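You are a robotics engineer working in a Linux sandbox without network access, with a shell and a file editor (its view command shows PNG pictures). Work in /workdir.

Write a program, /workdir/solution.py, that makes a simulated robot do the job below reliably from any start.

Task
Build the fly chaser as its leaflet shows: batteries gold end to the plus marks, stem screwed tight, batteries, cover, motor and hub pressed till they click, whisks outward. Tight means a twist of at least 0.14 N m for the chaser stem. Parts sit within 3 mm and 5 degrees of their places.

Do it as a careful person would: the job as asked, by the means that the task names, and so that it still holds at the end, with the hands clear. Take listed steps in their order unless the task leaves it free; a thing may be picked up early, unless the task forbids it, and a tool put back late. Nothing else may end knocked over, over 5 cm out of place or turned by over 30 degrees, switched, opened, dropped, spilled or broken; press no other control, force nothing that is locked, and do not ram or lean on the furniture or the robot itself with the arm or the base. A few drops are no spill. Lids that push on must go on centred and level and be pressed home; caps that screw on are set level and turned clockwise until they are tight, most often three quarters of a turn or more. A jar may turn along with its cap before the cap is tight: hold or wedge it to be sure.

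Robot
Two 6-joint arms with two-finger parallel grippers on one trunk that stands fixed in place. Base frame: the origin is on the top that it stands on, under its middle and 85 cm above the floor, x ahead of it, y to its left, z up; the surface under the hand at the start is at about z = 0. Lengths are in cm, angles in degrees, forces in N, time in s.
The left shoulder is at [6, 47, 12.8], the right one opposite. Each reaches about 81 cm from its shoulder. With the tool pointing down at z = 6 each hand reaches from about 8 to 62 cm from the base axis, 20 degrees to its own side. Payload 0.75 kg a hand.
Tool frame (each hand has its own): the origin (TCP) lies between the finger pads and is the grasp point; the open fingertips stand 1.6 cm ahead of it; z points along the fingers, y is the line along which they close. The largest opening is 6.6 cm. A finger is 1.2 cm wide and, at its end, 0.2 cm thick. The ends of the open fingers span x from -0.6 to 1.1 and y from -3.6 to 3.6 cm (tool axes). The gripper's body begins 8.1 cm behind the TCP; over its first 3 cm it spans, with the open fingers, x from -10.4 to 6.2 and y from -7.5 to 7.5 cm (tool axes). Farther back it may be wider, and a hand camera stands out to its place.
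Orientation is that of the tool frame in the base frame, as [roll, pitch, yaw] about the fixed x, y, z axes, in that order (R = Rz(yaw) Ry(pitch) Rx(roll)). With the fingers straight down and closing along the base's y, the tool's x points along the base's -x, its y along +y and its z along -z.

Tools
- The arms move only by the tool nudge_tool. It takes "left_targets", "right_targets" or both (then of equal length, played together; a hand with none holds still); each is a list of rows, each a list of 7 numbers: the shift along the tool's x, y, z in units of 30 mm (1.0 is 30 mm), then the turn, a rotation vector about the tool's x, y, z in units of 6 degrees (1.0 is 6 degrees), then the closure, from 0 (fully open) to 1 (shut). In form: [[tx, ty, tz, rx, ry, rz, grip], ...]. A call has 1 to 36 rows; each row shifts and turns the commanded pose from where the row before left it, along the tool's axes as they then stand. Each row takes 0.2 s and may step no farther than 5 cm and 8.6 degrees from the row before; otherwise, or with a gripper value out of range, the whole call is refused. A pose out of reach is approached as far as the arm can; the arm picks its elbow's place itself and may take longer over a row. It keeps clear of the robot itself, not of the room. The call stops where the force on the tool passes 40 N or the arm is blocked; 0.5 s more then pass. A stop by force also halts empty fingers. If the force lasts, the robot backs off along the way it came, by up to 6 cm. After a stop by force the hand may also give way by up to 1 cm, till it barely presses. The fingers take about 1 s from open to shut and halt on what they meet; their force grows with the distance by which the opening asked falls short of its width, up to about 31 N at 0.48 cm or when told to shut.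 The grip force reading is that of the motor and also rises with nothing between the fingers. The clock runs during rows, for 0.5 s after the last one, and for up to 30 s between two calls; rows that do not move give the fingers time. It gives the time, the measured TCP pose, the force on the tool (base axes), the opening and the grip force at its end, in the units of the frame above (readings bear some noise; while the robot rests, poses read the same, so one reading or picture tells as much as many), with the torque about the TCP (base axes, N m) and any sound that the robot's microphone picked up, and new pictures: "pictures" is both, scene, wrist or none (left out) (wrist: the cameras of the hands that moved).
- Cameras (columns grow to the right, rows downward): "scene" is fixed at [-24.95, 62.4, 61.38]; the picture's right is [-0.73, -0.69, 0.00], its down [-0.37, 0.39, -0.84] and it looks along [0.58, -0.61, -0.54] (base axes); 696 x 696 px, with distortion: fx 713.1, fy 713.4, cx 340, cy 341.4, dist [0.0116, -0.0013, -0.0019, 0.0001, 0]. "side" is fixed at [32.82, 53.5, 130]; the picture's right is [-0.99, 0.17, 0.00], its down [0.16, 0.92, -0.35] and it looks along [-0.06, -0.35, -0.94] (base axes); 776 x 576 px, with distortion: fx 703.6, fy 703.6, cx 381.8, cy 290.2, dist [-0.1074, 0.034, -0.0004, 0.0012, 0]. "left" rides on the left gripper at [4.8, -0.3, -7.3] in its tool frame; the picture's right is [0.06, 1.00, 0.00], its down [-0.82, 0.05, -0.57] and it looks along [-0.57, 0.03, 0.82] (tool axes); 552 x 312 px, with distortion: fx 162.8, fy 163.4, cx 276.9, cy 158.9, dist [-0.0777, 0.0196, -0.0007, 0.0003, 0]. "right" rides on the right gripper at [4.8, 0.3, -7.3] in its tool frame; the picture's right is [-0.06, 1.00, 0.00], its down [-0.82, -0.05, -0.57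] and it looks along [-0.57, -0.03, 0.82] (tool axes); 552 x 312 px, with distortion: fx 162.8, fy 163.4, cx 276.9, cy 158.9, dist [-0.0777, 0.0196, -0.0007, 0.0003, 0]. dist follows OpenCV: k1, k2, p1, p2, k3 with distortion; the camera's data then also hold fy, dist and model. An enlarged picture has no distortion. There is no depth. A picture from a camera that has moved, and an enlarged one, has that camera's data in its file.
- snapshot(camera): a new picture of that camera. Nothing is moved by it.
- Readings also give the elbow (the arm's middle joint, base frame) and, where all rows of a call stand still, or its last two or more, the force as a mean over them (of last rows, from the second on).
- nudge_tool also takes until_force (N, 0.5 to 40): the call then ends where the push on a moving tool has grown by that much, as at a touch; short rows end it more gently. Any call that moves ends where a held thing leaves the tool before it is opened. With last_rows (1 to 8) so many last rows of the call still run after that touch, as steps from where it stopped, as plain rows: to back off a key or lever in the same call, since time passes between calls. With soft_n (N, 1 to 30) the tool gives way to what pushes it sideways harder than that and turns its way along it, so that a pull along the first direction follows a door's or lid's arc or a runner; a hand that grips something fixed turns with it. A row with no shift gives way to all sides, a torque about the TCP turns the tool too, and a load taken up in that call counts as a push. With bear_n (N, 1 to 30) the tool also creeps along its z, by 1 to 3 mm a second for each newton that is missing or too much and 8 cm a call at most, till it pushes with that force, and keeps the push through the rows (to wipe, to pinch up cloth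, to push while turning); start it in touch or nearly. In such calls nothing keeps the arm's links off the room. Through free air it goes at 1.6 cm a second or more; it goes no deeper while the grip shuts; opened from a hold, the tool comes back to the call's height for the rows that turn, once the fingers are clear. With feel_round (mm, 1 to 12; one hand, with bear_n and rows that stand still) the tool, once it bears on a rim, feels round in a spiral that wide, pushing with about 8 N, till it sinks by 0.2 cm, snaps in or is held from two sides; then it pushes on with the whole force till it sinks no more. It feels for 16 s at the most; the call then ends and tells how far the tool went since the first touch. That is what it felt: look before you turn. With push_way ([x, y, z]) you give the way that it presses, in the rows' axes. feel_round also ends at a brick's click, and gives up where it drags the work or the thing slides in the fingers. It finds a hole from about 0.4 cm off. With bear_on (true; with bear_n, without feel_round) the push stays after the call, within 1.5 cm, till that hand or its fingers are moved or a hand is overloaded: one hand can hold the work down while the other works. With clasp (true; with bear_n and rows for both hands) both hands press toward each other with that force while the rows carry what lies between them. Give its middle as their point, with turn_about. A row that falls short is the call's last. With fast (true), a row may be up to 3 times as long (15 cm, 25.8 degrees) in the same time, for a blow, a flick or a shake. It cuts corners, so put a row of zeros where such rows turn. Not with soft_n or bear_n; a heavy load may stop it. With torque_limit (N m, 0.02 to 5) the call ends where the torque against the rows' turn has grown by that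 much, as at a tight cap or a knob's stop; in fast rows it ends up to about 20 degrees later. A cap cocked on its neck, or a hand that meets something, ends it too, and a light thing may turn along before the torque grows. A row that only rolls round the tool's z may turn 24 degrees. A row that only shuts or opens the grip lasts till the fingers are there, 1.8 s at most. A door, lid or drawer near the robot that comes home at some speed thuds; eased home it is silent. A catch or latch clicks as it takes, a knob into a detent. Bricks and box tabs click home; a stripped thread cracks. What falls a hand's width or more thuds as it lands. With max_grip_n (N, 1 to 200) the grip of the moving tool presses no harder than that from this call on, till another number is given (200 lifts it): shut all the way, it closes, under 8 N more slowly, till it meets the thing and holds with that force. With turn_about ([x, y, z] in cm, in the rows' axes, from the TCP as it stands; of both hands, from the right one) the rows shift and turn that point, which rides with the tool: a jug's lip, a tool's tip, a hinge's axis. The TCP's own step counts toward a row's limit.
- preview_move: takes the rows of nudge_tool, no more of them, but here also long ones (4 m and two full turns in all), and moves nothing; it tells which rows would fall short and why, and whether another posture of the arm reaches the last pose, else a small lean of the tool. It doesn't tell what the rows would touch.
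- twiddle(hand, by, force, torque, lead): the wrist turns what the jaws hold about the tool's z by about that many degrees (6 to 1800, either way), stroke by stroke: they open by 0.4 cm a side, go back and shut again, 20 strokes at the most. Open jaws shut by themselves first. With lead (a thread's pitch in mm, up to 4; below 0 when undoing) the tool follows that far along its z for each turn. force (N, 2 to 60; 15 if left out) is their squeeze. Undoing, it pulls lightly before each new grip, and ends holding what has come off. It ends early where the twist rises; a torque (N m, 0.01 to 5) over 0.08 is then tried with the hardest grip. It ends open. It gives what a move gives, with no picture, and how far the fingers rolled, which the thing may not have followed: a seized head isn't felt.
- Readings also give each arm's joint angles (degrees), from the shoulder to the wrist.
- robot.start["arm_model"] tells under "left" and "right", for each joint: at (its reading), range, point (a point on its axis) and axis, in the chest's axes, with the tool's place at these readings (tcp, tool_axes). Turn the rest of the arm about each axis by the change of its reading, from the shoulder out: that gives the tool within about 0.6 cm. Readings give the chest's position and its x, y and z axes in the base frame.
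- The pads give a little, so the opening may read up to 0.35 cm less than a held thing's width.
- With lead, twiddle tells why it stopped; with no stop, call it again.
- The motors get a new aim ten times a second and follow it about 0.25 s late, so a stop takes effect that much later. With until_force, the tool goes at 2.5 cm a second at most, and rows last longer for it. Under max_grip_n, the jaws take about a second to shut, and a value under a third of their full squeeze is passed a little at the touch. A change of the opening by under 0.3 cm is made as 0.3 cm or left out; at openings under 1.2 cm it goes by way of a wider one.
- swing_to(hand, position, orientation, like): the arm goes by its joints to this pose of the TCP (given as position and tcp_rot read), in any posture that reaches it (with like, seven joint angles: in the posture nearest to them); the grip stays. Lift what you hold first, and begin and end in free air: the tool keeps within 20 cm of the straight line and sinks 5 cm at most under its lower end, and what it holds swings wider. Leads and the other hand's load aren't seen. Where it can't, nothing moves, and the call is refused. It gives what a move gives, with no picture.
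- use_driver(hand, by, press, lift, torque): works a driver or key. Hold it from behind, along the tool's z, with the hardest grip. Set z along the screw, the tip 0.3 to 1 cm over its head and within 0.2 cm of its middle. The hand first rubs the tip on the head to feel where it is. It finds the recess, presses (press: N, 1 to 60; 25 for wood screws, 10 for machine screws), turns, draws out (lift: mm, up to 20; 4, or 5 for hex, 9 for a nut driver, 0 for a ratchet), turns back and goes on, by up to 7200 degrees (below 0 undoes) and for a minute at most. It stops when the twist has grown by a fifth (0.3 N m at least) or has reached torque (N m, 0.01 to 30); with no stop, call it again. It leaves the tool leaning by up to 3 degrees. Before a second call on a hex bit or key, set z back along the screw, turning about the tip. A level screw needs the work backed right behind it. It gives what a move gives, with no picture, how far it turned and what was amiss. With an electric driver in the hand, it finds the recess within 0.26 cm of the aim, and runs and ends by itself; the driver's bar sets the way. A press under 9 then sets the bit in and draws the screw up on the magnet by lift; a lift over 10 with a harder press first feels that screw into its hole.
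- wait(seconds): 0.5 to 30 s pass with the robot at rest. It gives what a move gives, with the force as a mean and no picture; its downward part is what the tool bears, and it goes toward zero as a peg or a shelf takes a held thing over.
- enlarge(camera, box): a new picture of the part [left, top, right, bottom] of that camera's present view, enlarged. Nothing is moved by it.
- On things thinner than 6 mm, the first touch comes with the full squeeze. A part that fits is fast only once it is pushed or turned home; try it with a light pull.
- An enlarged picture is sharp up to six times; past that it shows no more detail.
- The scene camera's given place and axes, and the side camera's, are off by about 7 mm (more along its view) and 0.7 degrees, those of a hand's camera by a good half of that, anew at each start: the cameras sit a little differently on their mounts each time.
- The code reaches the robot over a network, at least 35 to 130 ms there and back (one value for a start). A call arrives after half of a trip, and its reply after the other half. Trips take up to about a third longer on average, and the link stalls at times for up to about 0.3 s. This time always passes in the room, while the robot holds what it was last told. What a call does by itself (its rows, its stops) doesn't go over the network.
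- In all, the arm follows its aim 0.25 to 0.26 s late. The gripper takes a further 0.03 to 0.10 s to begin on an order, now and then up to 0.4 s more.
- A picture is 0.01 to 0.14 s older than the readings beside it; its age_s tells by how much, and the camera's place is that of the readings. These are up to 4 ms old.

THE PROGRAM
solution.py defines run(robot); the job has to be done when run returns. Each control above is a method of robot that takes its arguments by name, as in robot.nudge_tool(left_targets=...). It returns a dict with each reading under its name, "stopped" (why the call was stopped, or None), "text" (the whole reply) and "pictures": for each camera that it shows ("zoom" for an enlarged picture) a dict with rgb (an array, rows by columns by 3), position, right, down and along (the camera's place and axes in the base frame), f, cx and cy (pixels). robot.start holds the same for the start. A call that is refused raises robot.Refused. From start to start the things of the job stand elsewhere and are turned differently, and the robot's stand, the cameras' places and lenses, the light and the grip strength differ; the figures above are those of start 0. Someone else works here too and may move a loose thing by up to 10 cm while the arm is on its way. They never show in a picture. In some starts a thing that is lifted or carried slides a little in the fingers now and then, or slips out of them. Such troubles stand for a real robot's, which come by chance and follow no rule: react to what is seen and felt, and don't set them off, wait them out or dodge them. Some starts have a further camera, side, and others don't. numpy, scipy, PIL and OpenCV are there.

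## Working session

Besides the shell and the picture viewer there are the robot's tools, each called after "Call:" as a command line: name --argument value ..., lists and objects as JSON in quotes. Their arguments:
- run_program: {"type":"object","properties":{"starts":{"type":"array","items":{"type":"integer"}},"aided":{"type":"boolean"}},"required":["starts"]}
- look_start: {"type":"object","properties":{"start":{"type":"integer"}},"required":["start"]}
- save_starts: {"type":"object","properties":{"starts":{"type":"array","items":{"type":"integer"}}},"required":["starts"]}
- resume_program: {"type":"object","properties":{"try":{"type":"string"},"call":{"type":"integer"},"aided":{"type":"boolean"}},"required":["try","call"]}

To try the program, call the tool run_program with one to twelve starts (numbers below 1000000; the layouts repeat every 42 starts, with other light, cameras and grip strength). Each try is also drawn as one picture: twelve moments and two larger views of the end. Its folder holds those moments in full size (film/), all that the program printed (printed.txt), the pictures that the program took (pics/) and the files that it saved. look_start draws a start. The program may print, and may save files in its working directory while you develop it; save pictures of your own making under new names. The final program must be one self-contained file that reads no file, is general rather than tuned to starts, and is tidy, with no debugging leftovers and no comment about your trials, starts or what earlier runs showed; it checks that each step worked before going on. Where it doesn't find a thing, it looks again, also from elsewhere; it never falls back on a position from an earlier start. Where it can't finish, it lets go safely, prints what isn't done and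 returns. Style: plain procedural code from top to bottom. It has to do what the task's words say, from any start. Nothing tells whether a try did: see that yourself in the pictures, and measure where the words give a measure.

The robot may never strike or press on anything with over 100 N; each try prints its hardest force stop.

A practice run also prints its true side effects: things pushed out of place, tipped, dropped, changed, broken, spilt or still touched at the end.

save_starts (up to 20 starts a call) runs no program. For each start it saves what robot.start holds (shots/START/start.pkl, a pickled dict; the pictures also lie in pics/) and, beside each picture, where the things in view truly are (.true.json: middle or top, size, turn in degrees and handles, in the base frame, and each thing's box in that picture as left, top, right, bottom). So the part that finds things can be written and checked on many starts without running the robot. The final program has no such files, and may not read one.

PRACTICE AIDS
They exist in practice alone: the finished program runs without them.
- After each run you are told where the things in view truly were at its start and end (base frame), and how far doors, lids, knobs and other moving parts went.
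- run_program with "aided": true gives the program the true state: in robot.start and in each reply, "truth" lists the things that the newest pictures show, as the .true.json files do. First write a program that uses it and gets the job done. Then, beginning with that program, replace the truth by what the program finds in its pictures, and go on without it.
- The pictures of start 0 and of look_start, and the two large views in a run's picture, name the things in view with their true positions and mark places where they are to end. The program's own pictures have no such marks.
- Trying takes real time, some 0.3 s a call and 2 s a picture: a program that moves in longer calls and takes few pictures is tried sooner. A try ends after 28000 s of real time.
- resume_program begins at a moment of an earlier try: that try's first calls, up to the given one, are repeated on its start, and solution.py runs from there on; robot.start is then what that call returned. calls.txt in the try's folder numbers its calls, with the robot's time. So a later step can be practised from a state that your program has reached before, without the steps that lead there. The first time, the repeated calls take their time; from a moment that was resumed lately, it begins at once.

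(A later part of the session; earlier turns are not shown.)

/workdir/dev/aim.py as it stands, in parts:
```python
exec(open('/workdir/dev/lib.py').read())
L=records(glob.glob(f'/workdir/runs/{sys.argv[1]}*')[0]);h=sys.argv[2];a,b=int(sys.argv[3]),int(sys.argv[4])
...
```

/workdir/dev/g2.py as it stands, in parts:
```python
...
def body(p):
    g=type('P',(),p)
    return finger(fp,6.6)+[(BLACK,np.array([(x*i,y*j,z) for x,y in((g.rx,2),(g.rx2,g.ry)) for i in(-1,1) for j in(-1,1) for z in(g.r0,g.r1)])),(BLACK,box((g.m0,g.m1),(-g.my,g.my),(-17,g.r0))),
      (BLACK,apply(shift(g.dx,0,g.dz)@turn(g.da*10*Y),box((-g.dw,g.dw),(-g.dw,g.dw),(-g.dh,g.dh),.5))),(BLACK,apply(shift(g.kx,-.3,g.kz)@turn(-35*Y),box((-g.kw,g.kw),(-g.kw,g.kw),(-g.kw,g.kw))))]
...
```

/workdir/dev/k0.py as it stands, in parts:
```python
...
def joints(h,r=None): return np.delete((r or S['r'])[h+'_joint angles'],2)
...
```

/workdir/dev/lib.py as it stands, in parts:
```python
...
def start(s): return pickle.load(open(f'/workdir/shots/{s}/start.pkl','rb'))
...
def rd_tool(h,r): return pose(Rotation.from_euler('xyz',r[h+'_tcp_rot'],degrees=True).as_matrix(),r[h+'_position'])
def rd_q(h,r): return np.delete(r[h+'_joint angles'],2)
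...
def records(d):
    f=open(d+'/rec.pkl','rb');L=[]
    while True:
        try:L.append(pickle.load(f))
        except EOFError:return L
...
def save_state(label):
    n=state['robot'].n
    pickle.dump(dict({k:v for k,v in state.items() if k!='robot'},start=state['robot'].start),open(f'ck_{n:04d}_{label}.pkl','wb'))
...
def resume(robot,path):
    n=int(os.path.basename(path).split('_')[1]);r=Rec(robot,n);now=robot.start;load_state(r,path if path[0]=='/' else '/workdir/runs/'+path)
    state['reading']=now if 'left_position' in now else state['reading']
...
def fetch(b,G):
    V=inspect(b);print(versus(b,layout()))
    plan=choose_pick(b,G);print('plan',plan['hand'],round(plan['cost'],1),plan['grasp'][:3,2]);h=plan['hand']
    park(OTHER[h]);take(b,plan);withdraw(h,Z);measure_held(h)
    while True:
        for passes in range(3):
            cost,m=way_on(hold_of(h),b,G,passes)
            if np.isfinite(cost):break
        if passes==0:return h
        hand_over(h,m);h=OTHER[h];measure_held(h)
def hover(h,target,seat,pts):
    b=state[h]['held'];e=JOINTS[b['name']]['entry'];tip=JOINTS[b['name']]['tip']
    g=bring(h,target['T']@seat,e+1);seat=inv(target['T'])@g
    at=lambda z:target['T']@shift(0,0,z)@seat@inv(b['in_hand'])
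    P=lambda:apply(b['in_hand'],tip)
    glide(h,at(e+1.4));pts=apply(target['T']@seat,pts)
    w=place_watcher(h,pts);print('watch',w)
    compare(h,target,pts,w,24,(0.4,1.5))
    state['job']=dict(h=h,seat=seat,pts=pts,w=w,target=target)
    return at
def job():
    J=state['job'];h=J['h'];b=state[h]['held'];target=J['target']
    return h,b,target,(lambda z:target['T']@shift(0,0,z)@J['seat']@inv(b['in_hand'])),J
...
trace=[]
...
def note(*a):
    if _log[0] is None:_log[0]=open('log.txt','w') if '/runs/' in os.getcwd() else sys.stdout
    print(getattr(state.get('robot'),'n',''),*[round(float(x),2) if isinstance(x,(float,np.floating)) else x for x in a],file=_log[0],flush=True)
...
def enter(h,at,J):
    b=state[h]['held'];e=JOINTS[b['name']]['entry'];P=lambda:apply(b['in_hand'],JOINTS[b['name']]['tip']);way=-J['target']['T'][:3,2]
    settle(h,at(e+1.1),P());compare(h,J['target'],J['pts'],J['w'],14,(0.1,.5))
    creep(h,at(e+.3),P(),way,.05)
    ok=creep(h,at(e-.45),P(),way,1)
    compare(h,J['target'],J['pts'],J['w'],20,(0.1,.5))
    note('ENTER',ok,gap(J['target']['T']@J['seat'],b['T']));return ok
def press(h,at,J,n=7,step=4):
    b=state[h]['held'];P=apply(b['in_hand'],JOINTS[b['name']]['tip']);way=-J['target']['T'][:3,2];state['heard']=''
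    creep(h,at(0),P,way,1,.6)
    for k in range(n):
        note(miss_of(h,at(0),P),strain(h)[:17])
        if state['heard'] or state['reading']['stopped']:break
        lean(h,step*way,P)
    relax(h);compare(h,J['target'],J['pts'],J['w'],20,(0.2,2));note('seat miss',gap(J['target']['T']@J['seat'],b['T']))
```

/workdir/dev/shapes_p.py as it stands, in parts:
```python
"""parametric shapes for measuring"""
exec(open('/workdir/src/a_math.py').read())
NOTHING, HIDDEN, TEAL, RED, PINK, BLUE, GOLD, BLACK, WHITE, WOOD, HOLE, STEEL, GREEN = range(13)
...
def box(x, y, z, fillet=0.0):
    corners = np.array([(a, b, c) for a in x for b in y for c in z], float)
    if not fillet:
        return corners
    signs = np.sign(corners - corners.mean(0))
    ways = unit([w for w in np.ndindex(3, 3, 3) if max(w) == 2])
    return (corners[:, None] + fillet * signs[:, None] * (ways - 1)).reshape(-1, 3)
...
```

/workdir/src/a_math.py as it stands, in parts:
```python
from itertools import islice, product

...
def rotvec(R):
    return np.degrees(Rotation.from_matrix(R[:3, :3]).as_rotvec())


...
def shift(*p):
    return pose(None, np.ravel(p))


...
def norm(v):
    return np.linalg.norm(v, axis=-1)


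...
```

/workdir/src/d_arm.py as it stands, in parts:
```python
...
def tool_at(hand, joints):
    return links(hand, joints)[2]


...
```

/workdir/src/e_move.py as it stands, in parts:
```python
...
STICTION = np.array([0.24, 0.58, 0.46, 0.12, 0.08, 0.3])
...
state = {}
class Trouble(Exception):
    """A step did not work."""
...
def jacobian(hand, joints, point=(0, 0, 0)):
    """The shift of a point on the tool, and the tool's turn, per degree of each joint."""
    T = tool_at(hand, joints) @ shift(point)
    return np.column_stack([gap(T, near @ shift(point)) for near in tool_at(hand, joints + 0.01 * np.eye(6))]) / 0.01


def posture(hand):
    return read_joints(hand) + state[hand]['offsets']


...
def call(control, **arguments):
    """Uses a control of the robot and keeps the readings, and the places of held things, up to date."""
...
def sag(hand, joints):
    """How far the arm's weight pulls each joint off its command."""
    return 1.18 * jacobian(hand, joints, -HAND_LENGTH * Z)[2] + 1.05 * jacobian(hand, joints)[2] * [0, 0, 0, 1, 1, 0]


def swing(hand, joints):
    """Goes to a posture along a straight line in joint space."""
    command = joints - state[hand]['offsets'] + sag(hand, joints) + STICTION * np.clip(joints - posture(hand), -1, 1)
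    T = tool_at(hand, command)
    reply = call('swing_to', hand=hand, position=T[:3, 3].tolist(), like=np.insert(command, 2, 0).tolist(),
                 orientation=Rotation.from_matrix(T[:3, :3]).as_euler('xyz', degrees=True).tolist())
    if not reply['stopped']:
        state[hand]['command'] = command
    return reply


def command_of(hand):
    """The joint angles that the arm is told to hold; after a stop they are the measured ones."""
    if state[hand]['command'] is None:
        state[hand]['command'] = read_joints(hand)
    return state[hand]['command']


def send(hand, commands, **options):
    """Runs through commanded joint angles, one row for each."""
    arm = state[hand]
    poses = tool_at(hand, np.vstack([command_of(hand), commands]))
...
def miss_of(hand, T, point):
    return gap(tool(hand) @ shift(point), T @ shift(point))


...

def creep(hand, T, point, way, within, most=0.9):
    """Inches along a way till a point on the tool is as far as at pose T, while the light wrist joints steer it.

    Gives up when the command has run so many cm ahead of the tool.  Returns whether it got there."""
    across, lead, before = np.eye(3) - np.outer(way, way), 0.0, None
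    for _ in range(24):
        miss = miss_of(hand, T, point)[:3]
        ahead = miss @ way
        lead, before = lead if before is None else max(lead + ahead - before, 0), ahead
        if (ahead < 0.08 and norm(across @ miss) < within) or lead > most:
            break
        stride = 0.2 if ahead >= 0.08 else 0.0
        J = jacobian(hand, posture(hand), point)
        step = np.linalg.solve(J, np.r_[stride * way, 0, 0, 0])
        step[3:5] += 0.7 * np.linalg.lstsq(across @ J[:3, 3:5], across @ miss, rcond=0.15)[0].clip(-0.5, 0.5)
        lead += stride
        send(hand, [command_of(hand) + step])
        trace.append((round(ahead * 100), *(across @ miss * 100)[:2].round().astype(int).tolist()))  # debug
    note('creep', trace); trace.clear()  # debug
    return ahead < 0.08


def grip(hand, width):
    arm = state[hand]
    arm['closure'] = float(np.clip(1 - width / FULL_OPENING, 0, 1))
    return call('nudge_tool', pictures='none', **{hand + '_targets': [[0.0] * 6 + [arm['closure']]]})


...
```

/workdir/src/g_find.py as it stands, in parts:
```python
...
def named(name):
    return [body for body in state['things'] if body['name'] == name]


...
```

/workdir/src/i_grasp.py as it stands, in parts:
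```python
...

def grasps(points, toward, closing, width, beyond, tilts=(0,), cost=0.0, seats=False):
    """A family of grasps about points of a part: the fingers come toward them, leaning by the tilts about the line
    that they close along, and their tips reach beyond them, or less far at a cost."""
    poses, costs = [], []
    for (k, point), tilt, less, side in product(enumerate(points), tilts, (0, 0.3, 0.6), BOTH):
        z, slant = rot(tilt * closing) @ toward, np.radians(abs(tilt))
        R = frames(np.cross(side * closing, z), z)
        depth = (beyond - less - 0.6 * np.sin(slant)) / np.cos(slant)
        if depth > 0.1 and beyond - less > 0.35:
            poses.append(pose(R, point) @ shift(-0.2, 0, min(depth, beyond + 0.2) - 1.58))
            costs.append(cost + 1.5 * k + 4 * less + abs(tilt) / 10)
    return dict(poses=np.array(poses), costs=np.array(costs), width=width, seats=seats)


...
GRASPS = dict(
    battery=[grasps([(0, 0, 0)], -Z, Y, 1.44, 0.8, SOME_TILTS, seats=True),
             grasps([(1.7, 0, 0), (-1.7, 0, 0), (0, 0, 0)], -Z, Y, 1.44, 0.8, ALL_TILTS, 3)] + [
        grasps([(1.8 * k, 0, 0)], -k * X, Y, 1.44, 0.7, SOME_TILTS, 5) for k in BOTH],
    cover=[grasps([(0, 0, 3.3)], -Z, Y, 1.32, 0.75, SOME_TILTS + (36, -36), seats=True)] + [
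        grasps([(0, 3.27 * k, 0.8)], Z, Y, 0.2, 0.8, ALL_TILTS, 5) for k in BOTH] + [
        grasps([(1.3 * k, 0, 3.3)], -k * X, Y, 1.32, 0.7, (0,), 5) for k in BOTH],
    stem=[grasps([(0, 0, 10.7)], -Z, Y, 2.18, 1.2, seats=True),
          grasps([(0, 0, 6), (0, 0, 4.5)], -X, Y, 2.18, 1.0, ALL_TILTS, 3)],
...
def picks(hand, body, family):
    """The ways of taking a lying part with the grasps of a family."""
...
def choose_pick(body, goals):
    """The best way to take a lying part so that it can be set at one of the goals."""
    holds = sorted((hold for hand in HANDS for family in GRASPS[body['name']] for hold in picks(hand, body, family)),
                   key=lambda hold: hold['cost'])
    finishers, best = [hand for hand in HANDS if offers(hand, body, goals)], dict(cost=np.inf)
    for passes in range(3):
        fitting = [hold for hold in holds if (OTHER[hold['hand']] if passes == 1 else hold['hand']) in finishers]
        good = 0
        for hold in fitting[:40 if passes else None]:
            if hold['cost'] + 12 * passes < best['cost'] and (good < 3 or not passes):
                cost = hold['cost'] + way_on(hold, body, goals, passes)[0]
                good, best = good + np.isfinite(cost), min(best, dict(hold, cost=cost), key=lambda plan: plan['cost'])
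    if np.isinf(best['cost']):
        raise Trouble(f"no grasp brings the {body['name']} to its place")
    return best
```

Call:
resume_program --try "026_start18" --call 269 --aided true

```text
start 18: the program ran to its end; ended at 355 s after 131 calls; force stops 0; side effects: none; picture: runs/031_start18/film.png
truly, at the start (base frame, cm): fly chaser base middle [29.7, 2.5, 2.9], turned 115.0 degrees; pink fly whisk middle [32.2, 22.4, 2.4], turned -90.0 degrees; pink fly whisk middle [43.5, 20.4, 0.9], turned -70.0 degrees; chaser battery middle [23.1, 35.1, 0.7], turned -14.0 degrees; chaser battery middle [24.8, 21.6, 1.7], turned -89.0 degrees; battery cover middle [23.1, -15.7, 2.8], turned -27.0 degrees; chaser stem middle [37.7, -14.0, 7.5], turned 90.0 degrees; motor head middle [40.3, 5.4, 2.4], turned -134.0 degrees; red rotor hub middle [23.0, -24.9, 1.6], turned 140.0 degrees; market dial scale pan middle [62.9, 24.2, 20.3], slid to -0.0 (shut 0.0, open 1.6); cookie can lid middle [26.8, 39.2, 0.2], turned 93.0 degrees; market dial scale middle [62.6, 24.3, 8.5], turned -101.0 degrees; small parts board middle [32.2, 1.0, 1.6], turned -90.0 degrees; label printer roll cover middle [58.3, 42.0, 10.4], turned to -0.0 degrees (shut 0.0, open 100.0); label printer middle [53.2, 42.0, 5.1], turned -90.0 degrees; empty cookie can middle [27.0, 49.0, 5.0], turned 90.0 degrees
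truly, at the end (base frame, cm): fly chaser base middle [29.7, 2.5, 2.9], turned 114.0 degrees; pink fly whisk middle [32.2, 22.4, 2.4], turned -90.0 degrees; pink fly whisk middle [43.6, 20.4, 0.9], turned -69.0 degrees; battery cover middle [30.9, -0.3, 5.0], turned 114.0 degrees; chaser stem middle [37.7, -14.0, 7.5], turned 90.0 degrees; motor head middle [40.2, 5.4, 2.4], turned -134.0 degrees; red rotor hub middle [23.0, -24.9, 1.6], turned 140.0 degrees; small parts board middle [32.2, 1.0, 1.6], turned -90.0 degrees; fly chaser leaflet middle [56.8, -9.6, 13.3], turned -92.0 degrees; market dial scale middle [62.6, 24.3, 8.5], turned -101.0 degrees; market dial scale pan middle [62.9, 24.2, 20.3], slid to -0.0 (shut 0.0, open 1.6); cookie can lid middle [26.8, 39.3, 0.2], turned 92.0 degrees; label printer print button middle [51.0, 39.5, 7.8], slid to -0.0 (shut 0.0, open 0.2); label printer middle [53.2, 42.0, 5.1], turned -90.0 degrees; label printer roll cover middle [58.3, 42.0, 10.4], turned to -0.0 degrees (shut 0.0, open 100.0); order card middle [28.0, -37.0, 0.0], turned -90.0 degrees
truly, parts that move: market dial scale pan slides from 0 (shut) to 16 (open) mm: -0 at the start, -0 to -0 on the way, -0 at the end; label printer roll cover turns from 0 (shut) to 100 (open) degrees: -0 at the start, -0 to -0 on the way, -0 at the end; label printer print button slides from 0 (shut) to 2 (open) mm: -0 at the start, -0 to -0 on the way, -0 at the end
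```

```bash
cd /workdir; cat runs/031_start18/log.txt; ls runs/031_start18/ck*
```

```text
275 cmp 0.75 0.67 held [ 0.04 -0.02  0.67 -0.41  0.81  0.11] on [ 0.01 -0.    0.01  0.05  0.24  0.  ]
287 creep [(-18, 16, 7), (-19, 16, 8), (-22, 13, -1), (-23, -6, 3), (-24, -7, 4), (-24, -7, 4), (-24, -7, 3), (-26, 7, -6), (-26, 8, -6), (-36, 2, -11), (-38, -1, 7), (-38, 0, 7)]
291 creep [(42, 0, 3), (38, -2, -10), (22, -2, -10), (10, -3, -10)]
294 cmp 0.76 0.68 held [ 0.    0.02  0.01 -0.33  0.02 -0.09] on [-0.06  0.    0.01  0.07  0.03  0.03]
294 ENTER True [-0.03 -0.02  1.19 -1.55  0.14 -0.25]
299 cmp 0.75 0.62 held [-0.01  0.    0.02 -0.1  -0.05 -0.01] on [-0.01 -0.02 -0.07  0.13  0.43 -0.07]
323 creep [(91, -4, 18), (93, -8, 6), (76, -10, -3), (44, -3, 10), (26, 16, -10), (12, 9, -5), (-2, 6, -6), (-2, 6, -6), (-8, -16, 9), (-11, 0, 14), (-10, 5, 11), (-9, 4, 10), (-8, -7, -10), (-9, -7, -12), (-11, 4, 11), (-2, 3, 8), (-2, -8, -13), (1, 1, -9), (1, 13, 10), (3, -6, 12), (6, -8, 7), (10, -3, -2), (13, -11, -17), (2, -12, -21)]
329 creep [(64, 0, -3), (50, -3, -4), (34, -3, 1), (21, 0, -2), (21, 0, 0), (8, 1, 0)]
332 cmp 0.77 0.65 held [-0.   -0.   -0.01  0.52  0.01  0.05] on [ 0.06  0.07  0.05  0.4  -0.29  0.06]
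332 ENTER True [-0.05 -0.08  1.58  0.9  -0.41 -0.98]
337 cmp 0.75 0.64 held [-0.    0.01  0.01 -0.44 -0.02  0.01] on [-0.06 -0.06 -0.03 -0.29  0.08 -0.07]
352 creep [(68, -4, 5), (42, -3, 5), (37, -9, -4), (1, -4, 6), (-1, -4, 6), (-2, -4, 6), (-10, 10, 2), (-10, 10, 1), (-10, 8, -2), (-10, 8, -2), (-11, -16, -2), (-13, -16, -2), (-14, 6, -1), (-15, 6, -1), (-15, 5, 0)]
357 creep [(53, 3, 1), (53, -2, -8), (51, -11, -5), (40, -22, -7), (27, -36, -4)]
360 cmp 0.76 0.66 held [-0.13  0.12 -0.04 -1.73 -2.05 -0.17] on [ 0.06  0.07  0.03  0.09 -0.04  0.03]
360 ENTER True [-0.05 -0.11  1.59  1.03  3.37 -0.2 ]
365 cmp 0.76 0.59 held [-0.12 -0.12 -0.03  2.28 -2.99 -0.58] on [-0.11 -0.1  -0.02  0.1   0.12 -0.04]
372 creep [(106, -28, -16), (94, -9, 2), (86, -17, -8), (82, -8, -14), (35, 0, 6), (27, -3, 5), (27, -6, -2)]
378 creep [(80, -5, 0), (63, -3, -3), (55, 6, 1), (57, -1, -6), (43, -1, -9), (26, 1, -2)]
381 cmp 0.77 0.67 held [-0.   -0.    0.01 -0.    0.12  0.27] on [ 0.04  0.01  0.04 -0.03 -0.01  0.01]
381 ENTER True [-0.04 -0.04  1.5   3.7  -0.44  0.5 ]
390 creep [(150, 5, 2), (135, 2, 1), (126, 1, 0), (107, 1, -3), (98, 0, -3), (96, -3, -5), (63, 0, -3), (56, -4, -6), (38, -3, -8)]
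390 [-0.02 -0.06 -0.33 -4.12  0.88 -0.62] F[-3. -4.  2.] de
391 [-0.02 -0.09 -0.29 -4.14  0.89 -0.63] F[-1.  2.  8.] de
392 [-0.02 -0.17 -0.16 -4.2   0.91 -0.66] F[-1. -1. 11.] de
393 [-0.01 -0.19 -0.11 -4.23  0.83 -0.72] F[-0. -0. 16.] de
394 nudge_tool {'heard': 'snap'}
394 [-0.04 -0.3  -0.02 -4.39  1.02 -0.72] F[ 6. 11. 22.] de
398 cmp 0.74 0.66 held [ 0.24  0.15 -0.05 -2.23  4.56  0.6 ] on [ 0.04 -0.    0.05 -0.21 -1.1  -0.2 ]
398 seat miss [ 0.04  0.01 -0.   -0.49  0.06  0.36]
runs/031_start18/ck_0400_cover.pkl
```

```bash
cd /workdir; python - <<'E'
s=open('src/i_grasp.py').read()
s=s.replace("def grasps(points, toward, closing, width, beyond, tilts=(0,), cost=0.0, seats=False):","def grasps(points, toward, closing, width, beyond, tilts=(0,), cost=0.0, seats=False, aside=0.2):")
s=s.replace("shift(-0.2, 0, min(depth","shift(-aside, 0, min(depth")
s=s.replace("grasps([(0, 0, 10.7)], -Z, Y, 2.18, 1.2, seats=True)","grasps([(0, 0, 10.7)], -Z, Y, 2.18, 1.2, seats=True, aside=0)")
s=s.replace('''    holds = sorted((hold for hand in HANDS for family in GRASPS[body['name']] for hold in picks(hand, body, family)),
                   key=lambda hold: hold['cost'])
''','''    kinds = [sorted(picks(hand, body, family), key=lambda hold: hold['cost']) for hand in HANDS for family in GRASPS[body['name']]]
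    holds = [hold for _, hold in sorted(((hold['cost'] + rank, hold) for kind in kinds for rank, hold in enumerate(kind)), key=lambda e: e[0])]
''')
open('src/i_grasp.py','w').write(s)
s=open('src/e_move.py').read()
a=s.index('def creep(');b=s.index('def grip(')
s=s[:a]+'''def creep(hand, T, point, way, within, most=0.8, tries=8):
    """Inches along a way till a point on the tool is as far as at pose T, while the light wrist joints steer it.

    The command runs only so many cm ahead of the tool; so many more steps may only steer.  Returns whether it got there."""
    across, lead = np.eye(3) - np.outer(way, way), 0.0
    miss = miss_of(hand, T, point)[:3]
    while tries > 0 and (miss @ way > 0.08 or norm(across @ miss) > within):
        stride = 0.2 if miss @ way > 0.08 and lead < most else 0.0
        J = jacobian(hand, posture(hand), point)
        step = np.linalg.solve(J, np.r_[stride * way, 0, 0, 0])
        if norm(across @ miss) > 0.06 or not stride:
            step[3:5] += 0.6 * np.linalg.lstsq(across @ J[:3, 3:5], across @ miss, rcond=0.15)[0].clip(-0.5, 0.5)
        trace.append((round(miss @ way * 100), *(across @ miss * 100)[:2].round().astype(int).tolist()))  # debug
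        if send(hand, [command_of(hand) + step])['stopped']:
            raise Trouble(f'the {hand} hand was stopped')
        before, miss = miss, miss_of(hand, T, point)[:3]
        lead, tries = max(lead + stride + (miss - before) @ way, 0), tries - (1 if not stride else 0.1)
    note('creep', *['%d:%d,%d' % t for t in trace], miss); trace.clear()  # debug
    return miss @ way <= 0.08


'''+s[b:]
open('src/e_move.py','w').write(s)
s=open('dev/lib.py').read()
s=s.replace("creep(h,at(e+.3),P(),way,.05)","creep(h,at(e+.3),P(),way,.07)").replace("creep(h,at(0),P,way,1,.6)","creep(h,at(0),P,way,1,.6,2)")
s=s.replace("print('plan'","note('plan'").replace("print(versus","note(versus").replace("print('watch'","note('watch'")
open('dev/lib.py','w').write(s)
E
cat > solution.py <<'E'
exec(open('/workdir/dev/lib.py').read())
def run(robot):
    resume(robot,glob.glob('/workdir/runs/031_start18/ck*cover*')[0])
    base=named('base')[0];b=named('stem')[0];seat=JOINTS['stem']['seats'][0]
    h=fetch(b,[base['T']@seat]);save_state('held')
    hover(h,base,seat,box(1.6,1.6,(0,3.5)));save_state('hover')
    h,b,target,at,J=job()
    ok=enter(h,at,J);save_state('enter')
E
```

```text
(no output)
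```

Call:
resume_program --try "031_start18" --call 400 --aided true

```text
start 18: the program crashed; ended at 392 s after 32 calls; force stops 0; side effects: fly stem is still touched; picture: runs/032_start18/film.png
truly, at the start (base frame, cm): fly chaser base middle [29.7, 2.5, 2.9], turned 115.0 degrees; pink fly whisk middle [32.2, 22.4, 2.4], turned -90.0 degrees; pink fly whisk middle [43.5, 20.4, 0.9], turned -70.0 degrees; chaser battery middle [23.1, 35.1, 0.7], turned -14.0 degrees; chaser battery middle [24.8, 21.6, 1.7], turned -89.0 degrees; battery cover middle [23.1, -15.7, 2.8], turned -27.0 degrees; chaser stem middle [37.7, -14.0, 7.5], turned 90.0 degrees; motor head middle [40.3, 5.4, 2.4], turned -134.0 degrees; red rotor hub middle [23.0, -24.9, 1.6], turned 140.0 degrees; market dial scale pan middle [62.9, 24.2, 20.3], slid to -0.0 (shut 0.0, open 1.6); cookie can lid middle [26.8, 39.2, 0.2], turned 93.0 degrees; market dial scale middle [62.6, 24.3, 8.5], turned -101.0 degrees; small parts board middle [32.2, 1.0, 1.6], turned -90.0 degrees; label printer roll cover middle [58.3, 42.0, 10.4], turned to -0.0 degrees (shut 0.0, open 100.0); label printer middle [53.2, 42.0, 5.1], turned -90.0 degrees; empty cookie can middle [27.0, 49.0, 5.0], turned 90.0 degrees
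truly, at the end (base frame, cm): fly chaser base middle [29.7, 2.5, 2.9], turned 114.0 degrees; pink fly whisk middle [32.2, 22.4, 2.4], turned -90.0 degrees; pink fly whisk middle [43.6, 20.4, 0.9], turned -69.0 degrees; battery cover middle [30.9, -0.3, 5.0], turned 114.0 degrees; chaser stem middle [37.6, -14.0, 11.6], turned 90.0 degrees; motor head middle [40.2, 5.4, 2.4], turned -134.0 degrees; red rotor hub middle [23.0, -24.9, 1.6], turned 140.0 degrees; fly chaser leaflet middle [56.8, -9.6, 13.3], turned -92.0 degrees; small parts board middle [32.2, 1.0, 1.6], turned -90.0 degrees; order card middle [28.0, -37.0, 0.0], turned -90.0 degrees; wafer rolls bag middle [32.0, -53.9, 1.3]; impulse bag sealer press arm middle [55.0, -46.4, 13.2], turned to -24.0 degrees (shut -24.0, open 0.0); impulse bag sealer middle [50.0, -50.0, 4.3], turned -90.0 degrees; impulse bag sealer film dial middle [49.9, -64.5, 5.6], turned to 0.0 degrees (shut 0.0, open 90.0)
truly, parts that move: market dial scale pan slides from 0 (shut) to 16 (open) mm: -0 at the start, -0 to -0 on the way, -0 at the end; label printer roll cover turns from 0 (shut) to 100 (open) degrees: -0 at the start, -0 to -0 on the way, -0 at the end; label printer print button slides from 0 (shut) to 2 (open) mm: -0 at the start, -0 to -0 on the way, -0 at the end; can seamer lifting lever turns from 0 (shut) to 50 (open) degrees: 0 at the start, 0 to 0 on the way, 0 at the end; impulse bag sealer press arm turns from -24 (shut) to 0 (open) degrees: -24 at the start, -24 to -24 on the way, -24 at the end; impulse bag sealer film dial turns from 0 (shut) to 90 (open) degrees: 0 at the start, 0 to 0 on the way, 0 at the end
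Traceback (most recent call last):
  File "/workdir/src/e_move.py", line 59, in call
    reply = getattr(state['robot'], control)(**arguments)
  File "<string>", line 60, in c
Refused: it found no way there; nothing moved

During handling of the above exception, another exception occurred:

Traceback (most recent call last):
  File "solution.py", line 5, in run
    h=fetch(b,[base['T']@seat]);save_state('held')
  File "<string>", line 128, in fetch
  File "/workdir/src/j_hold.py", line 111, in hand_over
    travel(giver, meeting['posture'])
    ~~~~~~^^^^^^^^^^^^^^^^^^^^^^^^^^^
  File "/workdir/src/e_move.py", line 257, in travel
    if swing(hand, joints)['stopped']:
       ~~~~~^^^^^^^^^^^^^^
  File "/workdir/src/e_move.py", line 84, in swing
    reply = call('swing_to', hand=hand, position=T[:3, 3].tolist(), like=np.insert(command, 2, 0).tolist(),
  File "/workdir/src/e_move.py", line 61, in call
    raise Trouble(f'the robot refused: {refusal}')
<run_path>.Trouble: the robot refused: it found no way there; nothing moved
```

```bash
cd /workdir; cat runs/032_start18/log.txt; ls runs/032_start18/ck*
```

```text
409 stem     m0.52 d[-1.03  0.22  0.26] yaw -94 tilt 1/0
409 plan left 33.4 [ 0.07 -0.67 -0.74]
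417 hover 0.59 [-0.07 -0.03 -0.07 -0.15  0.2  -0.19]
427 creep 178:-4,0 153:-8,0 132:12,5 116:3,11 104:5,9 73:-8,-9 51:-2,-6 41:2,5 18:-1,-7 [ 0.06 -0.06  0.08]
427 at [-0.06  0.06 -0.08  0.04  0.29  0.44]
428 shut 2.07 33.3
431 held 0.6 [ 0.13 -0.02  0.09  1.71  0.19 -1.08] [0.02 0.03 0.   0.14 0.1  1.23]ls: cannot access 'runs/032_start18/ck*': No such file or directory
```

```bash
cd /workdir; cat > dev/t.py <<'E'
exec(open('/workdir/dev/lib.py').read())
L=records('/workdir/runs/032_start18')
print(L[-1][1]);r=[r for n,k,r in L if not isinstance(r,str) and 'left_position' in r][-1]
print(r['left_joint angles'],r['left_position'],r['left_tcp_rot'],r['right_joint angles'])
import glob
n=0;bad=0
for d in glob.glob('/workdir/runs/0*'):
    try:L=records(d)
    except Exception: continue
    for nm,k,r in L:
        if nm=='swing_to':
            n+=1
            if isinstance(r,str): print(d,r,np.round(k.get('like',0)))
print(n)
E
python dev/t.py
```

```text
{'hand': 'left', 'position': [25.73655812862027, -2.740252335496592, 25.23976377986517], 'like': [76.39585543259678, 10.703828004123695, 0.0, 118.39826680444486, 28.38177158784867, -51.99281364568151, 55.682655702036165], 'orientation': [-81.19382432299768, 12.270016561358092, -142.25066679691844]}
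[57.5, 47.0, 0.0, 48.2, 25.9, 47.4, 140.4] [37.24, -13.87, 11.72] [-179.4, -43.8, -86.0] [27.9, -27.6, 0.0, 102.5, -1.5, 102.9, 28.2]
/workdir/runs/032_start18 it found no way there; nothing moved [ 76.  11.   0. 118.  28. -52.  56.]
/workdir/runs/018_start0 it found no way there; nothing moved [ 73.  29.   0.  57.  -4.  92. 146.]
313
```

View /workdir/runs/032_start18/film/12.png

```text
The path /workdir/runs/032_start18/film/12.png does not exist. Please provide a valid path.
```

```bash
cd /workdir; ls runs/032_start18/film; cat > dev/t.py <<'E'
exec(open('/workdir/dev/lib.py').read())
a=np.array([57.5, 47.0,48.2, 25.9, 47.4, 140.4]);b=np.array([76.4,10.7,118.4,28.4,-52,55.7])
Q=np.linspace(a,b,9);T=tool_at('left',Q);print(T[:,:3,3]);print(T[:,:3,2])
print(start(0)['arm_model']['left'])
E
python dev/t.py; tail -5 runs/032_start18/calls.txt | cut -c1-300
```

```text
00_255s.png
01_268s.png
02_283s.png
03_283s.png
04_299s.png
05_315s.png
06_331s.png
07_349s.png
08_371s.png
09_371s.png
10_391s.png
11_392s.png
[[ 37.2  -13.93  11.78]
 [ 36.12 -14.96  13.17]
 [ 34.94 -15.29  14.69]
 [ 33.65 -14.9   16.31]
 [ 32.27 -13.81  18.03]
 [ 30.79 -12.01  19.8 ]
 [ 29.2   -9.55  21.62]
 [ 27.52  -6.44  23.44]
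 [ 25.74  -2.74  25.24]]
[[ 0.06 -0.69 -0.72]
 [ 0.14 -0.75 -0.64]
 [ 0.23 -0.8  -0.55]
 [ 0.31 -0.84 -0.45]
 [ 0.38 -0.86 -0.34]
 [ 0.45 -0.86 -0.23]
 [ 0.51 -0.86 -0.11]
 [ 0.55 -0.83  0.02]
 [ 0.58 -0.8   0.15]]
{'at': [50.25, 7.78, 0.0, 76.11, 0.09, 97.35, 50.02], 'range': [[-175.0, 175.0], [-104.0, 70.0], [0.0, 0.0], [2.0, 178.0], [-175.0, 175.0], [-105.0, 126.0], [-175.0, 175.0]], 'point': [[6.0, 47.0, -4.8], [6.0, 47.0, 0.0], [6.0, 47.0, 0.0], [12.37, 39.34, 28.92], [25.09, 24.05, 31.05], [31.44, 16.41, 32.11], [31.29, 16.57, 21.64]], 'axis': [[0.0, 0.0, -1.0], [0.7689, 0.6394, 0.0], [0.0, 0.0, 0.0], [0.7689, 0.6394, 0.0], [-0.6358, 0.7645, -0.1065], [0.769, 0.6393, -0.0015], [0.015, -0.0157, 0.9998]], 'slides': [False, False, False, False, False, False, False], 'tcp': [31.15, 16.72, 12.14], 'tool_axes': [[-0.9999, 0.0034, 0.0142], [0.0036, 0.9999, 0.0156], [-0.0142, 0.0157, -0.9998]]}
427 386.9 s nudge_tool
428 388.1 s nudge_tool
429 389.7 s nudge_tool
430 390.7 s wait
431 390.8 s enlarge
```

```bash
cd /workdir; cat > dev/t.py <<'E'
exec(open('/workdir/dev/lib.py').read())
for d in sorted(glob.glob('/workdir/runs/0*')):
    try:L=records(d)
    except Exception: continue
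    last=None
    for nm,k,r in L:
        if nm=='swing_to' and 'like' in k and last is not None:
            h=k['hand'];a=rd_q(h,last);b=np.delete(k['like'],2)
            if a[4]*b[4]<0 or b[4]<0 or isinstance(r,str): print(d[-12:],h,a.round(),b.round(),r if isinstance(r,str) else (rd_q(h,r)-b).round())
        if not isinstance(r,str) and 'left_position' in r:last=r
E
python dev/t.py
```

```text
/017_start10 right [  60.   24.   58. -170.  -77.    1.] [  50.   11.   68. -144.  -45.   -7.] [ 0.  2. -0. -1. -1.  0.]
/017_start10 right [  51.   13.   68. -144.  -45.   -7.] [  41.   -1.   77. -118.  -12.  -15.] [ 0.  2.  0.  1. -0. -1.]
/017_start10 right [  41.    1.   78. -117.  -12.  -16.] [ 31. -13.  87. -91.  21. -23.] [ 0.  1.  0. -1. -0.  1.]
/017_start33 right [  59.   23.   58. -168.  -79.    1.] [  49.    7.   70. -134.  -43.   12.] [ 0.  2.  0. -0. -0. -1.]
/017_start33 right [  49.    9.   70. -134.  -44.   11.] [  38.   -8.   82. -100.   -7.   22.] [ 0.  1. -0. -2. -0.  2.]
/017_start33 right [  39.   -7.   82. -103.   -8.   24.] [ 28. -24.  94. -67.  29.  33.] [ 0.  1.  0. -0. -0. -0.]
s/018_start0 left [51.  1. 80. -4. 98. 87.] [ 73.  29.  57.  -4.  92. 146.] it found no way there; nothing moved
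/032_start18 left [ 58.  47.  48.  26.  47. 140.] [ 76.  11. 118.  28. -52.  56.] it found no way there; nothing moved
```

```bash
cd /workdir; cat > solution.py <<'E'
exec(open('/workdir/dev/lib.py').read())
def run(robot):
    a=np.array([57.5, 47.0,48.2, 25.9, 47.4, 140.4]);b=np.array([76.4,10.7,118.4,28.4,-52,55.7])
    Q=np.linspace(a,b,13);T=tool_at('left',Q);steps=np.linalg.inv(T[:-1])@T[1:]
    print(robot.preview_move(left_targets=[[*(D[:3, 3] / 3).tolist(), *(rotvec(D) / 6).tolist(), 1.0] for D in steps])['text'])
    for q in [b,(a+b)/2,b,*Q[7:]]:
        T=tool_at('left',q)
        try:
            r=robot.swing_to(hand='left', position=T[:3, 3].tolist(), like=np.insert(q, 2, 0).tolist(),orientation=Rotation.from_matrix(T[:3, :3]).as_euler('xyz', degrees=True).tolist())
            print(q,r['left_joint angles'],r['t'])
        except robot.Refused as e:print(q,e)
E
```

```text
(no output)
```

Call:
resume_program --try "032_start18" --call 431 --aided true

```text
start 18: the program ran to its end; ended at 391 s after 10 calls; force stops 0; side effects: fly stem is still touched; picture: runs/033_start18/film.png
truly, at the start (base frame, cm): fly chaser base middle [29.7, 2.5, 2.9], turned 115.0 degrees; pink fly whisk middle [32.2, 22.4, 2.4], turned -90.0 degrees; pink fly whisk middle [43.5, 20.4, 0.9], turned -70.0 degrees; chaser battery middle [23.1, 35.1, 0.7], turned -14.0 degrees; chaser battery middle [24.8, 21.6, 1.7], turned -89.0 degrees; battery cover middle [23.1, -15.7, 2.8], turned -27.0 degrees; chaser stem middle [37.7, -14.0, 7.5], turned 90.0 degrees; motor head middle [40.3, 5.4, 2.4], turned -134.0 degrees; red rotor hub middle [23.0, -24.9, 1.6], turned 140.0 degrees; market dial scale pan middle [62.9, 24.2, 20.3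], slid to -0.0 (shut 0.0, open 1.6); cookie can lid middle [26.8, 39.2, 0.2], turned 93.0 degrees; market dial scale middle [62.6, 24.3, 8.5], turned -101.0 degrees; small parts board middle [32.2, 1.0, 1.6], turned -90.0 degrees; label printer roll cover middle [58.3, 42.0, 10.4], turned to -0.0 degrees (shut 0.0, open 100.0); label printer middle [53.2, 42.0, 5.1], turned -90.0 degrees; empty cookie can middle [27.0, 49.0, 5.0], turned 90.0 degrees
truly, at the end (base frame, cm): fly chaser base middle [29.7, 2.5, 2.9], turned 114.0 degrees; pink fly whisk middle [32.2, 22.4, 2.4], turned -90.0 degrees; pink fly whisk middle [43.6, 20.4, 0.9], turned -69.0 degrees; battery cover middle [30.9, -0.3, 5.0], turned 114.0 degrees; chaser stem middle [37.6, -14.0, 11.6], turned 90.0 degrees; motor head middle [40.2, 5.4, 2.4], turned -134.0 degrees; red rotor hub middle [23.0, -24.9, 1.6], turned 140.0 degrees; fly chaser leaflet middle [56.8, -9.6, 13.3], turned -92.0 degrees; small parts board middle [32.2, 1.0, 1.6], turned -90.0 degrees; order card middle [28.0, -37.0, 0.0], turned -90.0 degrees; wafer rolls bag middle [32.0, -53.9, 1.3]; impulse bag sealer press arm middle [55.0, -46.4, 13.2], turned to -24.0 degrees (shut -24.0, open 0.0); impulse bag sealer middle [50.0, -50.0, 4.3], turned -90.0 degrees; impulse bag sealer film dial middle [49.9, -64.5, 5.6], turned to 0.0 degrees (shut 0.0, open 90.0)
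truly, parts that move: market dial scale pan slides from 0 (shut) to 16 (open) mm: -0 at the start, -0 to -0 on the way, -0 at the end; label printer roll cover turns from 0 (shut) to 100 (open) degrees: -0 at the start, -0 to -0 on the way, -0 at the end; label printer print button slides from 0 (shut) to 2 (open) mm: -0 at the start, -0 to -0 on the way, -0 at the end; can seamer lifting lever turns from 0 (shut) to 50 (open) degrees: 0 at the start, 0 to 0 on the way, 0 at the end; impulse bag sealer press arm turns from -24 (shut) to 0 (open) degrees: -24 at the start, -24 to -24 on the way, -24 at the end; impulse bag sealer film dial turns from 0 (shut) to 90 (open) degrees: 0 at the start, 0 to 0 on the way, 0 at the end
every row is in reach
[ 76.4  10.7 118.4  28.4 -52.   55.7] it found no way there; nothing moved
[66.95 28.85 83.3  27.15 -2.3  98.05] it found no way there; nothing moved
[ 76.4  10.7 118.4  28.4 -52.   55.7] it found no way there; nothing moved
[ 68.53  25.82  89.15  27.36 -10.58  90.99] it found no way there; nothing moved
[ 70.1   22.8   95.    27.57 -18.87  83.93] it found no way there; nothing moved
[ 71.68  19.78 100.85  27.77 -27.15  76.88] it found no way there; nothing moved
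[ 73.25  16.75 106.7   27.98 -35.43  69.82] it found no way there; nothing moved
[ 74.83  13.73 112.55  28.19 -43.72  62.76] it found no way there; nothing moved
[ 76.4  10.7 118.4  28.4 -52.   55.7] it found no way there; nothing moved
```

```bash
cd /workdir; cat > solution.py <<'E'
exec(open('/workdir/dev/lib.py').read())
def run(robot):
    b=np.array([76.4,10.7,118.4,28.4,-52,55.7]);r=robot.wait(seconds=.5)
    def sw(q):
        T=tool_at('left',q)
        try:
            r=robot.swing_to(hand='left', position=T[:3, 3].tolist(), like=np.insert(q, 2, 0).tolist(),orientation=Rotation.from_matrix(T[:3, :3]).as_euler('xyz', degrees=True).tolist())
            print('ok',r['left_joint angles'],r['t']);return True
        except robot.Refused as e:print(q.round(),e)
    for k in range(8):
        q=rd_q('left',r);print(r['left_position'])
        if sw(b):break
        up=rd_tool('left',r)[:3,:3].T@Z*.5
        r=robot.nudge_tool(left_targets=[[*up.tolist(),0,0,0,1]],pictures='none')
E
```

```text
(no output)
```

Call:
resume_program --try "032_start18" --call 431 --aided true

```text
start 18: the program ran to its end; ended at 399 s after 17 calls; force stops 0; side effects: fly stem is still touched; picture: runs/034_start18/film.png
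truly, at the start (base frame, cm): fly chaser base middle [29.7, 2.5, 2.9], turned 115.0 degrees; pink fly whisk middle [32.2, 22.4, 2.4], turned -90.0 degrees; pink fly whisk middle [43.5, 20.4, 0.9], turned -70.0 degrees; chaser battery middle [23.1, 35.1, 0.7], turned -14.0 degrees; chaser battery middle [24.8, 21.6, 1.7], turned -89.0 degrees; battery cover middle [23.1, -15.7, 2.8], turned -27.0 degrees; chaser stem middle [37.7, -14.0, 7.5], turned 90.0 degrees; motor head middle [40.3, 5.4, 2.4], turned -134.0 degrees; red rotor hub middle [23.0, -24.9, 1.6], turned 140.0 degrees; market dial scale pan middle [62.9, 24.2, 20.3], slid to -0.0 (shut 0.0, open 1.6); cookie can lid middle [26.8, 39.2, 0.2], turned 93.0 degrees; market dial scale middle [62.6, 24.3, 8.5], turned -101.0 degrees; small parts board middle [32.2, 1.0, 1.6], turned -90.0 degrees; label printer roll cover middle [58.3, 42.0, 10.4], turned to -0.0 degrees (shut 0.0, open 100.0); label printer middle [53.2, 42.0, 5.1], turned -90.0 degrees; empty cookie can middle [27.0, 49.0, 5.0], turned 90.0 degrees
truly, at the end (base frame, cm): fly chaser base middle [29.7, 2.5, 2.9], turned 114.0 degrees; pink fly whisk middle [32.2, 22.4, 2.4], turned -90.0 degrees; pink fly whisk middle [43.6, 20.4, 0.9], turned -69.0 degrees; battery cover middle [30.9, -0.3, 5.0], turned 114.0 degrees; chaser stem middle [37.3, -13.1, 23.5], turned 90.0 degrees; motor head middle [40.2, 5.4, 2.4], turned -134.0 degrees; red rotor hub middle [23.0, -24.9, 1.6], turned 140.0 degrees; fly chaser leaflet middle [56.8, -9.6, 13.3], turned -92.0 degrees; small parts board middle [32.2, 1.0, 1.6], turned -90.0 degrees; order card middle [28.0, -37.0, 0.0], turned -90.0 degrees; wafer rolls bag middle [32.0, -53.9, 1.3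]; impulse bag sealer press arm middle [55.0, -46.4, 13.2], turned to -24.0 degrees (shut -24.0, open 0.0); impulse bag sealer middle [50.0, -50.0, 4.3], turned -90.0 degrees; impulse bag sealer film dial middle [49.9, -64.5, 5.6], turned to 0.0 degrees (shut 0.0, open 90.0); market dial scale pan middle [62.9, 24.2, 20.3], slid to -0.0 (shut 0.0, open 1.6)
truly, parts that move: market dial scale pan slides from 0 (shut) to 16 (open) mm: -0 at the start, -0 to -0 on the way, -0 at the end; label printer roll cover turns from 0 (shut) to 100 (open) degrees: -0 at the start, -0 to -0 on the way, -0 at the end; impulse bag sealer press arm turns from -24 (shut) to 0 (open) degrees: -24 at the start, -24 to -24 on the way, -24 at the end; impulse bag sealer film dial turns from 0 (shut) to 90 (open) degrees: 0 at the start, 0 to 0 on the way, 0 at the end
[37.21, -13.9, 11.79]
[ 76.  11. 118.  28. -52.  56.] it found no way there; nothing moved
[37.22, -13.95, 13.14]
[ 76.  11. 118.  28. -52.  56.] it found no way there; nothing moved
[37.19, -13.92, 14.59]
[ 76.  11. 118.  28. -52.  56.] it found no way there; nothing moved
[37.13, -13.87, 16.3]
[ 76.  11. 118.  28. -52.  56.] it found no way there; nothing moved
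[37.06, -13.87, 19.37]
[ 76.  11. 118.  28. -52.  56.] it found no way there; nothing moved
[36.95, -13.74, 21.33]
[ 76.  11. 118.  28. -52.  56.] it found no way there; nothing moved
[37.02, -13.87, 23.14]
[ 76.  11. 118.  28. -52.  56.] it found no way there; nothing moved
[36.95, -13.76, 23.27]
[ 76.  11. 118.  28. -52.  56.] it found no way there; nothing moved
```

View /workdir/runs/032_start18/film/11_392s.png

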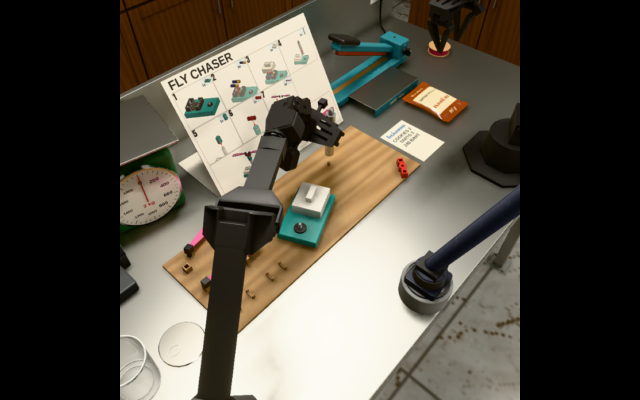

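```bash
cd /workdir; cat > solution.py <<'E'
exec(open('/workdir/dev/lib.py').read())
def run(robot):
    b=np.array([76.4,10.7,118.4,28.4,-52,55.7]);r=robot.wait(seconds=.5)
    def sw(q):
        T=tool_at('left',q)
        try:
            r=robot.swing_to(hand='left', position=T[:3, 3].tolist(), like=np.insert(q, 2, 0).tolist(),orientation=Rotation.from_matrix(T[:3, :3]).as_euler('xyz', degrees=True).tolist())
            print('ok',r['left_joint angles'],r['t']);return True
        except robot.Refused as e:print(q.round(),e)
    a=rd_q('left',r)
    for k in range(6):
        q=a.copy();q[1]-=3;q[k]-=5
        if sw(q):break
    a=rd_q('left',robot.wait(seconds=.5))
    Q=np.linspace(a,b,21);T=tool_at('left',Q);steps=np.linalg.inv(T[:-1])@T[1:]
    for k in range(4):
        r=robot.nudge_tool(left_targets=[[*(D[:3, 3] / 3).tolist(), *(rotvec(D) / 6).tolist(), 1.0] for D in steps[5*k:5*k+5]],pictures='none')
        print(Q[5*k+5],r['left_joint angles'],r['t'],r['stopped'])
    q=b.copy();q[1]-=5;sw(q)
E
```

```text
(no output)
```

Call:
resume_program --try "032_start18" --call 431 --aided true

```text
start 18: the program ran to its end; ended at 401 s after 8 calls; force stops 0; side effects: fly stem is still touched; picture: runs/035_start18/film.png
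truly, at the start (base frame, cm): fly chaser base middle [29.7, 2.5, 2.9], turned 115.0 degrees; pink fly whisk middle [32.2, 22.4, 2.4], turned -90.0 degrees; pink fly whisk middle [43.5, 20.4, 0.9], turned -70.0 degrees; chaser battery middle [23.1, 35.1, 0.7], turned -14.0 degrees; chaser battery middle [24.8, 21.6, 1.7], turned -89.0 degrees; battery cover middle [23.1, -15.7, 2.8], turned -27.0 degrees; chaser stem middle [37.7, -14.0, 7.5], turned 90.0 degrees; motor head middle [40.3, 5.4, 2.4], turned -134.0 degrees; red rotor hub middle [23.0, -24.9, 1.6], turned 140.0 degrees; market dial scale pan middle [62.9, 24.2, 20.3], slid to -0.0 (shut 0.0, open 1.6); cookie can lid middle [26.8, 39.2, 0.2], turned 93.0 degrees; market dial scale middle [62.6, 24.3, 8.5], turned -101.0 degrees; small parts board middle [32.2, 1.0, 1.6], turned -90.0 degrees; label printer roll cover middle [58.3, 42.0, 10.4], turned to -0.0 degrees (shut 0.0, open 100.0); label printer middle [53.2, 42.0, 5.1], turned -90.0 degrees; empty cookie can middle [27.0, 49.0, 5.0], turned 90.0 degrees
truly, at the end (base frame, cm): fly chaser base middle [29.7, 2.5, 2.9], turned 114.0 degrees; pink fly whisk middle [32.2, 22.4, 2.4], turned -90.0 degrees; pink fly whisk middle [43.6, 20.4, 0.9], turned -69.0 degrees; battery cover middle [30.9, -0.3, 5.0], turned 114.0 degrees; chaser stem middle [25.8, -3.1, 27.4], turned 78.0 degrees; motor head middle [40.2, 5.4, 2.4], turned -134.0 degrees; red rotor hub middle [23.0, -24.9, 1.6], turned 140.0 degrees; small parts board middle [32.2, 1.0, 1.6], turned -90.0 degrees; order card middle [28.0, -37.0, 0.0], turned -90.0 degrees; wafer rolls bag middle [32.0, -53.9, 1.3]; impulse bag sealer press arm middle [55.0, -46.4, 13.2], turned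 to -24.0 degrees (shut -24.0, open 0.0); fly chaser leaflet middle [56.8, -9.6, 13.3], turned -92.0 degrees; impulse bag sealer middle [50.0, -50.0, 4.3], turned -90.0 degrees; impulse bag sealer film dial middle [49.9, -64.5, 5.6], turned to 0.0 degrees (shut 0.0, open 90.0)
truly, parts that move: market dial scale pan slides from 0 (shut) to 16 (open) mm: -0 at the start, -0 to -0 on the way, -0 at the end; label printer roll cover turns from 0 (shut) to 100 (open) degrees: -0 at the start, -0 to -0 on the way, -0 at the end; impulse bag sealer press arm turns from -24 (shut) to 0 (open) degrees: -24 at the start, -24 to -24 on the way, -24 at the end; impulse bag sealer film dial turns from 0 (shut) to 90 (open) degrees: 0 at the start, 0 to 0 on the way, 0 at the end
ok [52.1, 46.6, 0.0, 48.5, 26.0, 47.7, 140.2] 392.7
[ 58.18  37.55  65.97  26.6   22.78 119.07] [58.5, 37.6, 0.0, 65.7, 25.6, 22.8, 120.0] 395.4 None
[64.25 28.6  83.45 27.2  -2.15 97.95] [64.6, 28.5, 0.0, 83.4, 25.0, -2.2, 100.3] 396.9 None
[ 70.33  19.65 100.93  27.8  -27.08  76.82] [70.7, 19.6, 0.0, 100.5, 28.4, -27.1, 75.7] 398.5 None
[ 76.4  10.7 118.4  28.4 -52.   55.7] [76.9, 10.3, 0.0, 117.9, 28.7, -52.0, 55.0] 400.1 None
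ok [76.6, 7.3, 0.0, 118.4, 28.4, -51.6, 55.6] 400.9
```

```bash
cd /workdir; python - <<'E'
s=open('src/e_move.py').read()
a=s.index('def swing(');b=s.index('def command_of(')
s=s[:a]+'''def swing(hand, joints):
    """Goes to a posture along a straight line in joint space; by rows where the robot might choose another posture."""
    now = posture(hand)
    command = joints - state[hand]['offsets'] + sag(hand, joints) + STICTION * np.clip(joints - now, -1, 1)
    T = tool_at(hand, command)
    if min(joints[4], now[4]) > 10 and abs(joints[3]) < 100:
        with suppress(Trouble):
            reply = call('swing_to', hand=hand, position=T[:3, 3].tolist(), like=np.insert(command, 2, 0).tolist(),
                         orientation=Rotation.from_matrix(T[:3, :3]).as_euler('xyz', degrees=True).tolist())
            state[hand]['command'] = None if reply['stopped'] else command
            return reply
    poses = tool_at(hand, np.linspace(command_of(hand), command, 13))
    count = int(12 * max(max(norm(step[:3]) / 3.5, norm(step[3:]) / 7) for step in map(gap, poses, poses[1:]))) + 2
    for commands in np.array_split(np.linspace(command_of(hand), command, count + 1)[1:], count // 36 + 1):
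        reply = send(hand, commands)
        if reply['stopped']:
            break
    return reply


'''+s[b:]
open('src/e_move.py','w').write(s)
s=open('src/a_math.py').read()
s=s.replace("from itertools","from contextlib import suppress\nfrom itertools")
open('src/a_math.py','w').write(s)
s=open('src/i_grasp.py').read()
open('src/i_grasp.py','w').write(s)
E
cat > solution.py <<'E'
exec(open('/workdir/dev/lib.py').read())
def run(robot):
    resume(robot,glob.glob('/workdir/runs/031_start18/ck*cover*')[0])
    base=named('base')[0];b=named('stem')[0];seat=JOINTS['stem']['seats'][0]
    h=fetch(b,[base['T']@seat]);save_state('held')
    hover(h,base,seat,box(1.6,1.6,(0,3.5)));save_state('hover')
    h,b,target,at,J=job()
    ok=enter(h,at,J);save_state('enter')
E
```

```text
(no output)
```

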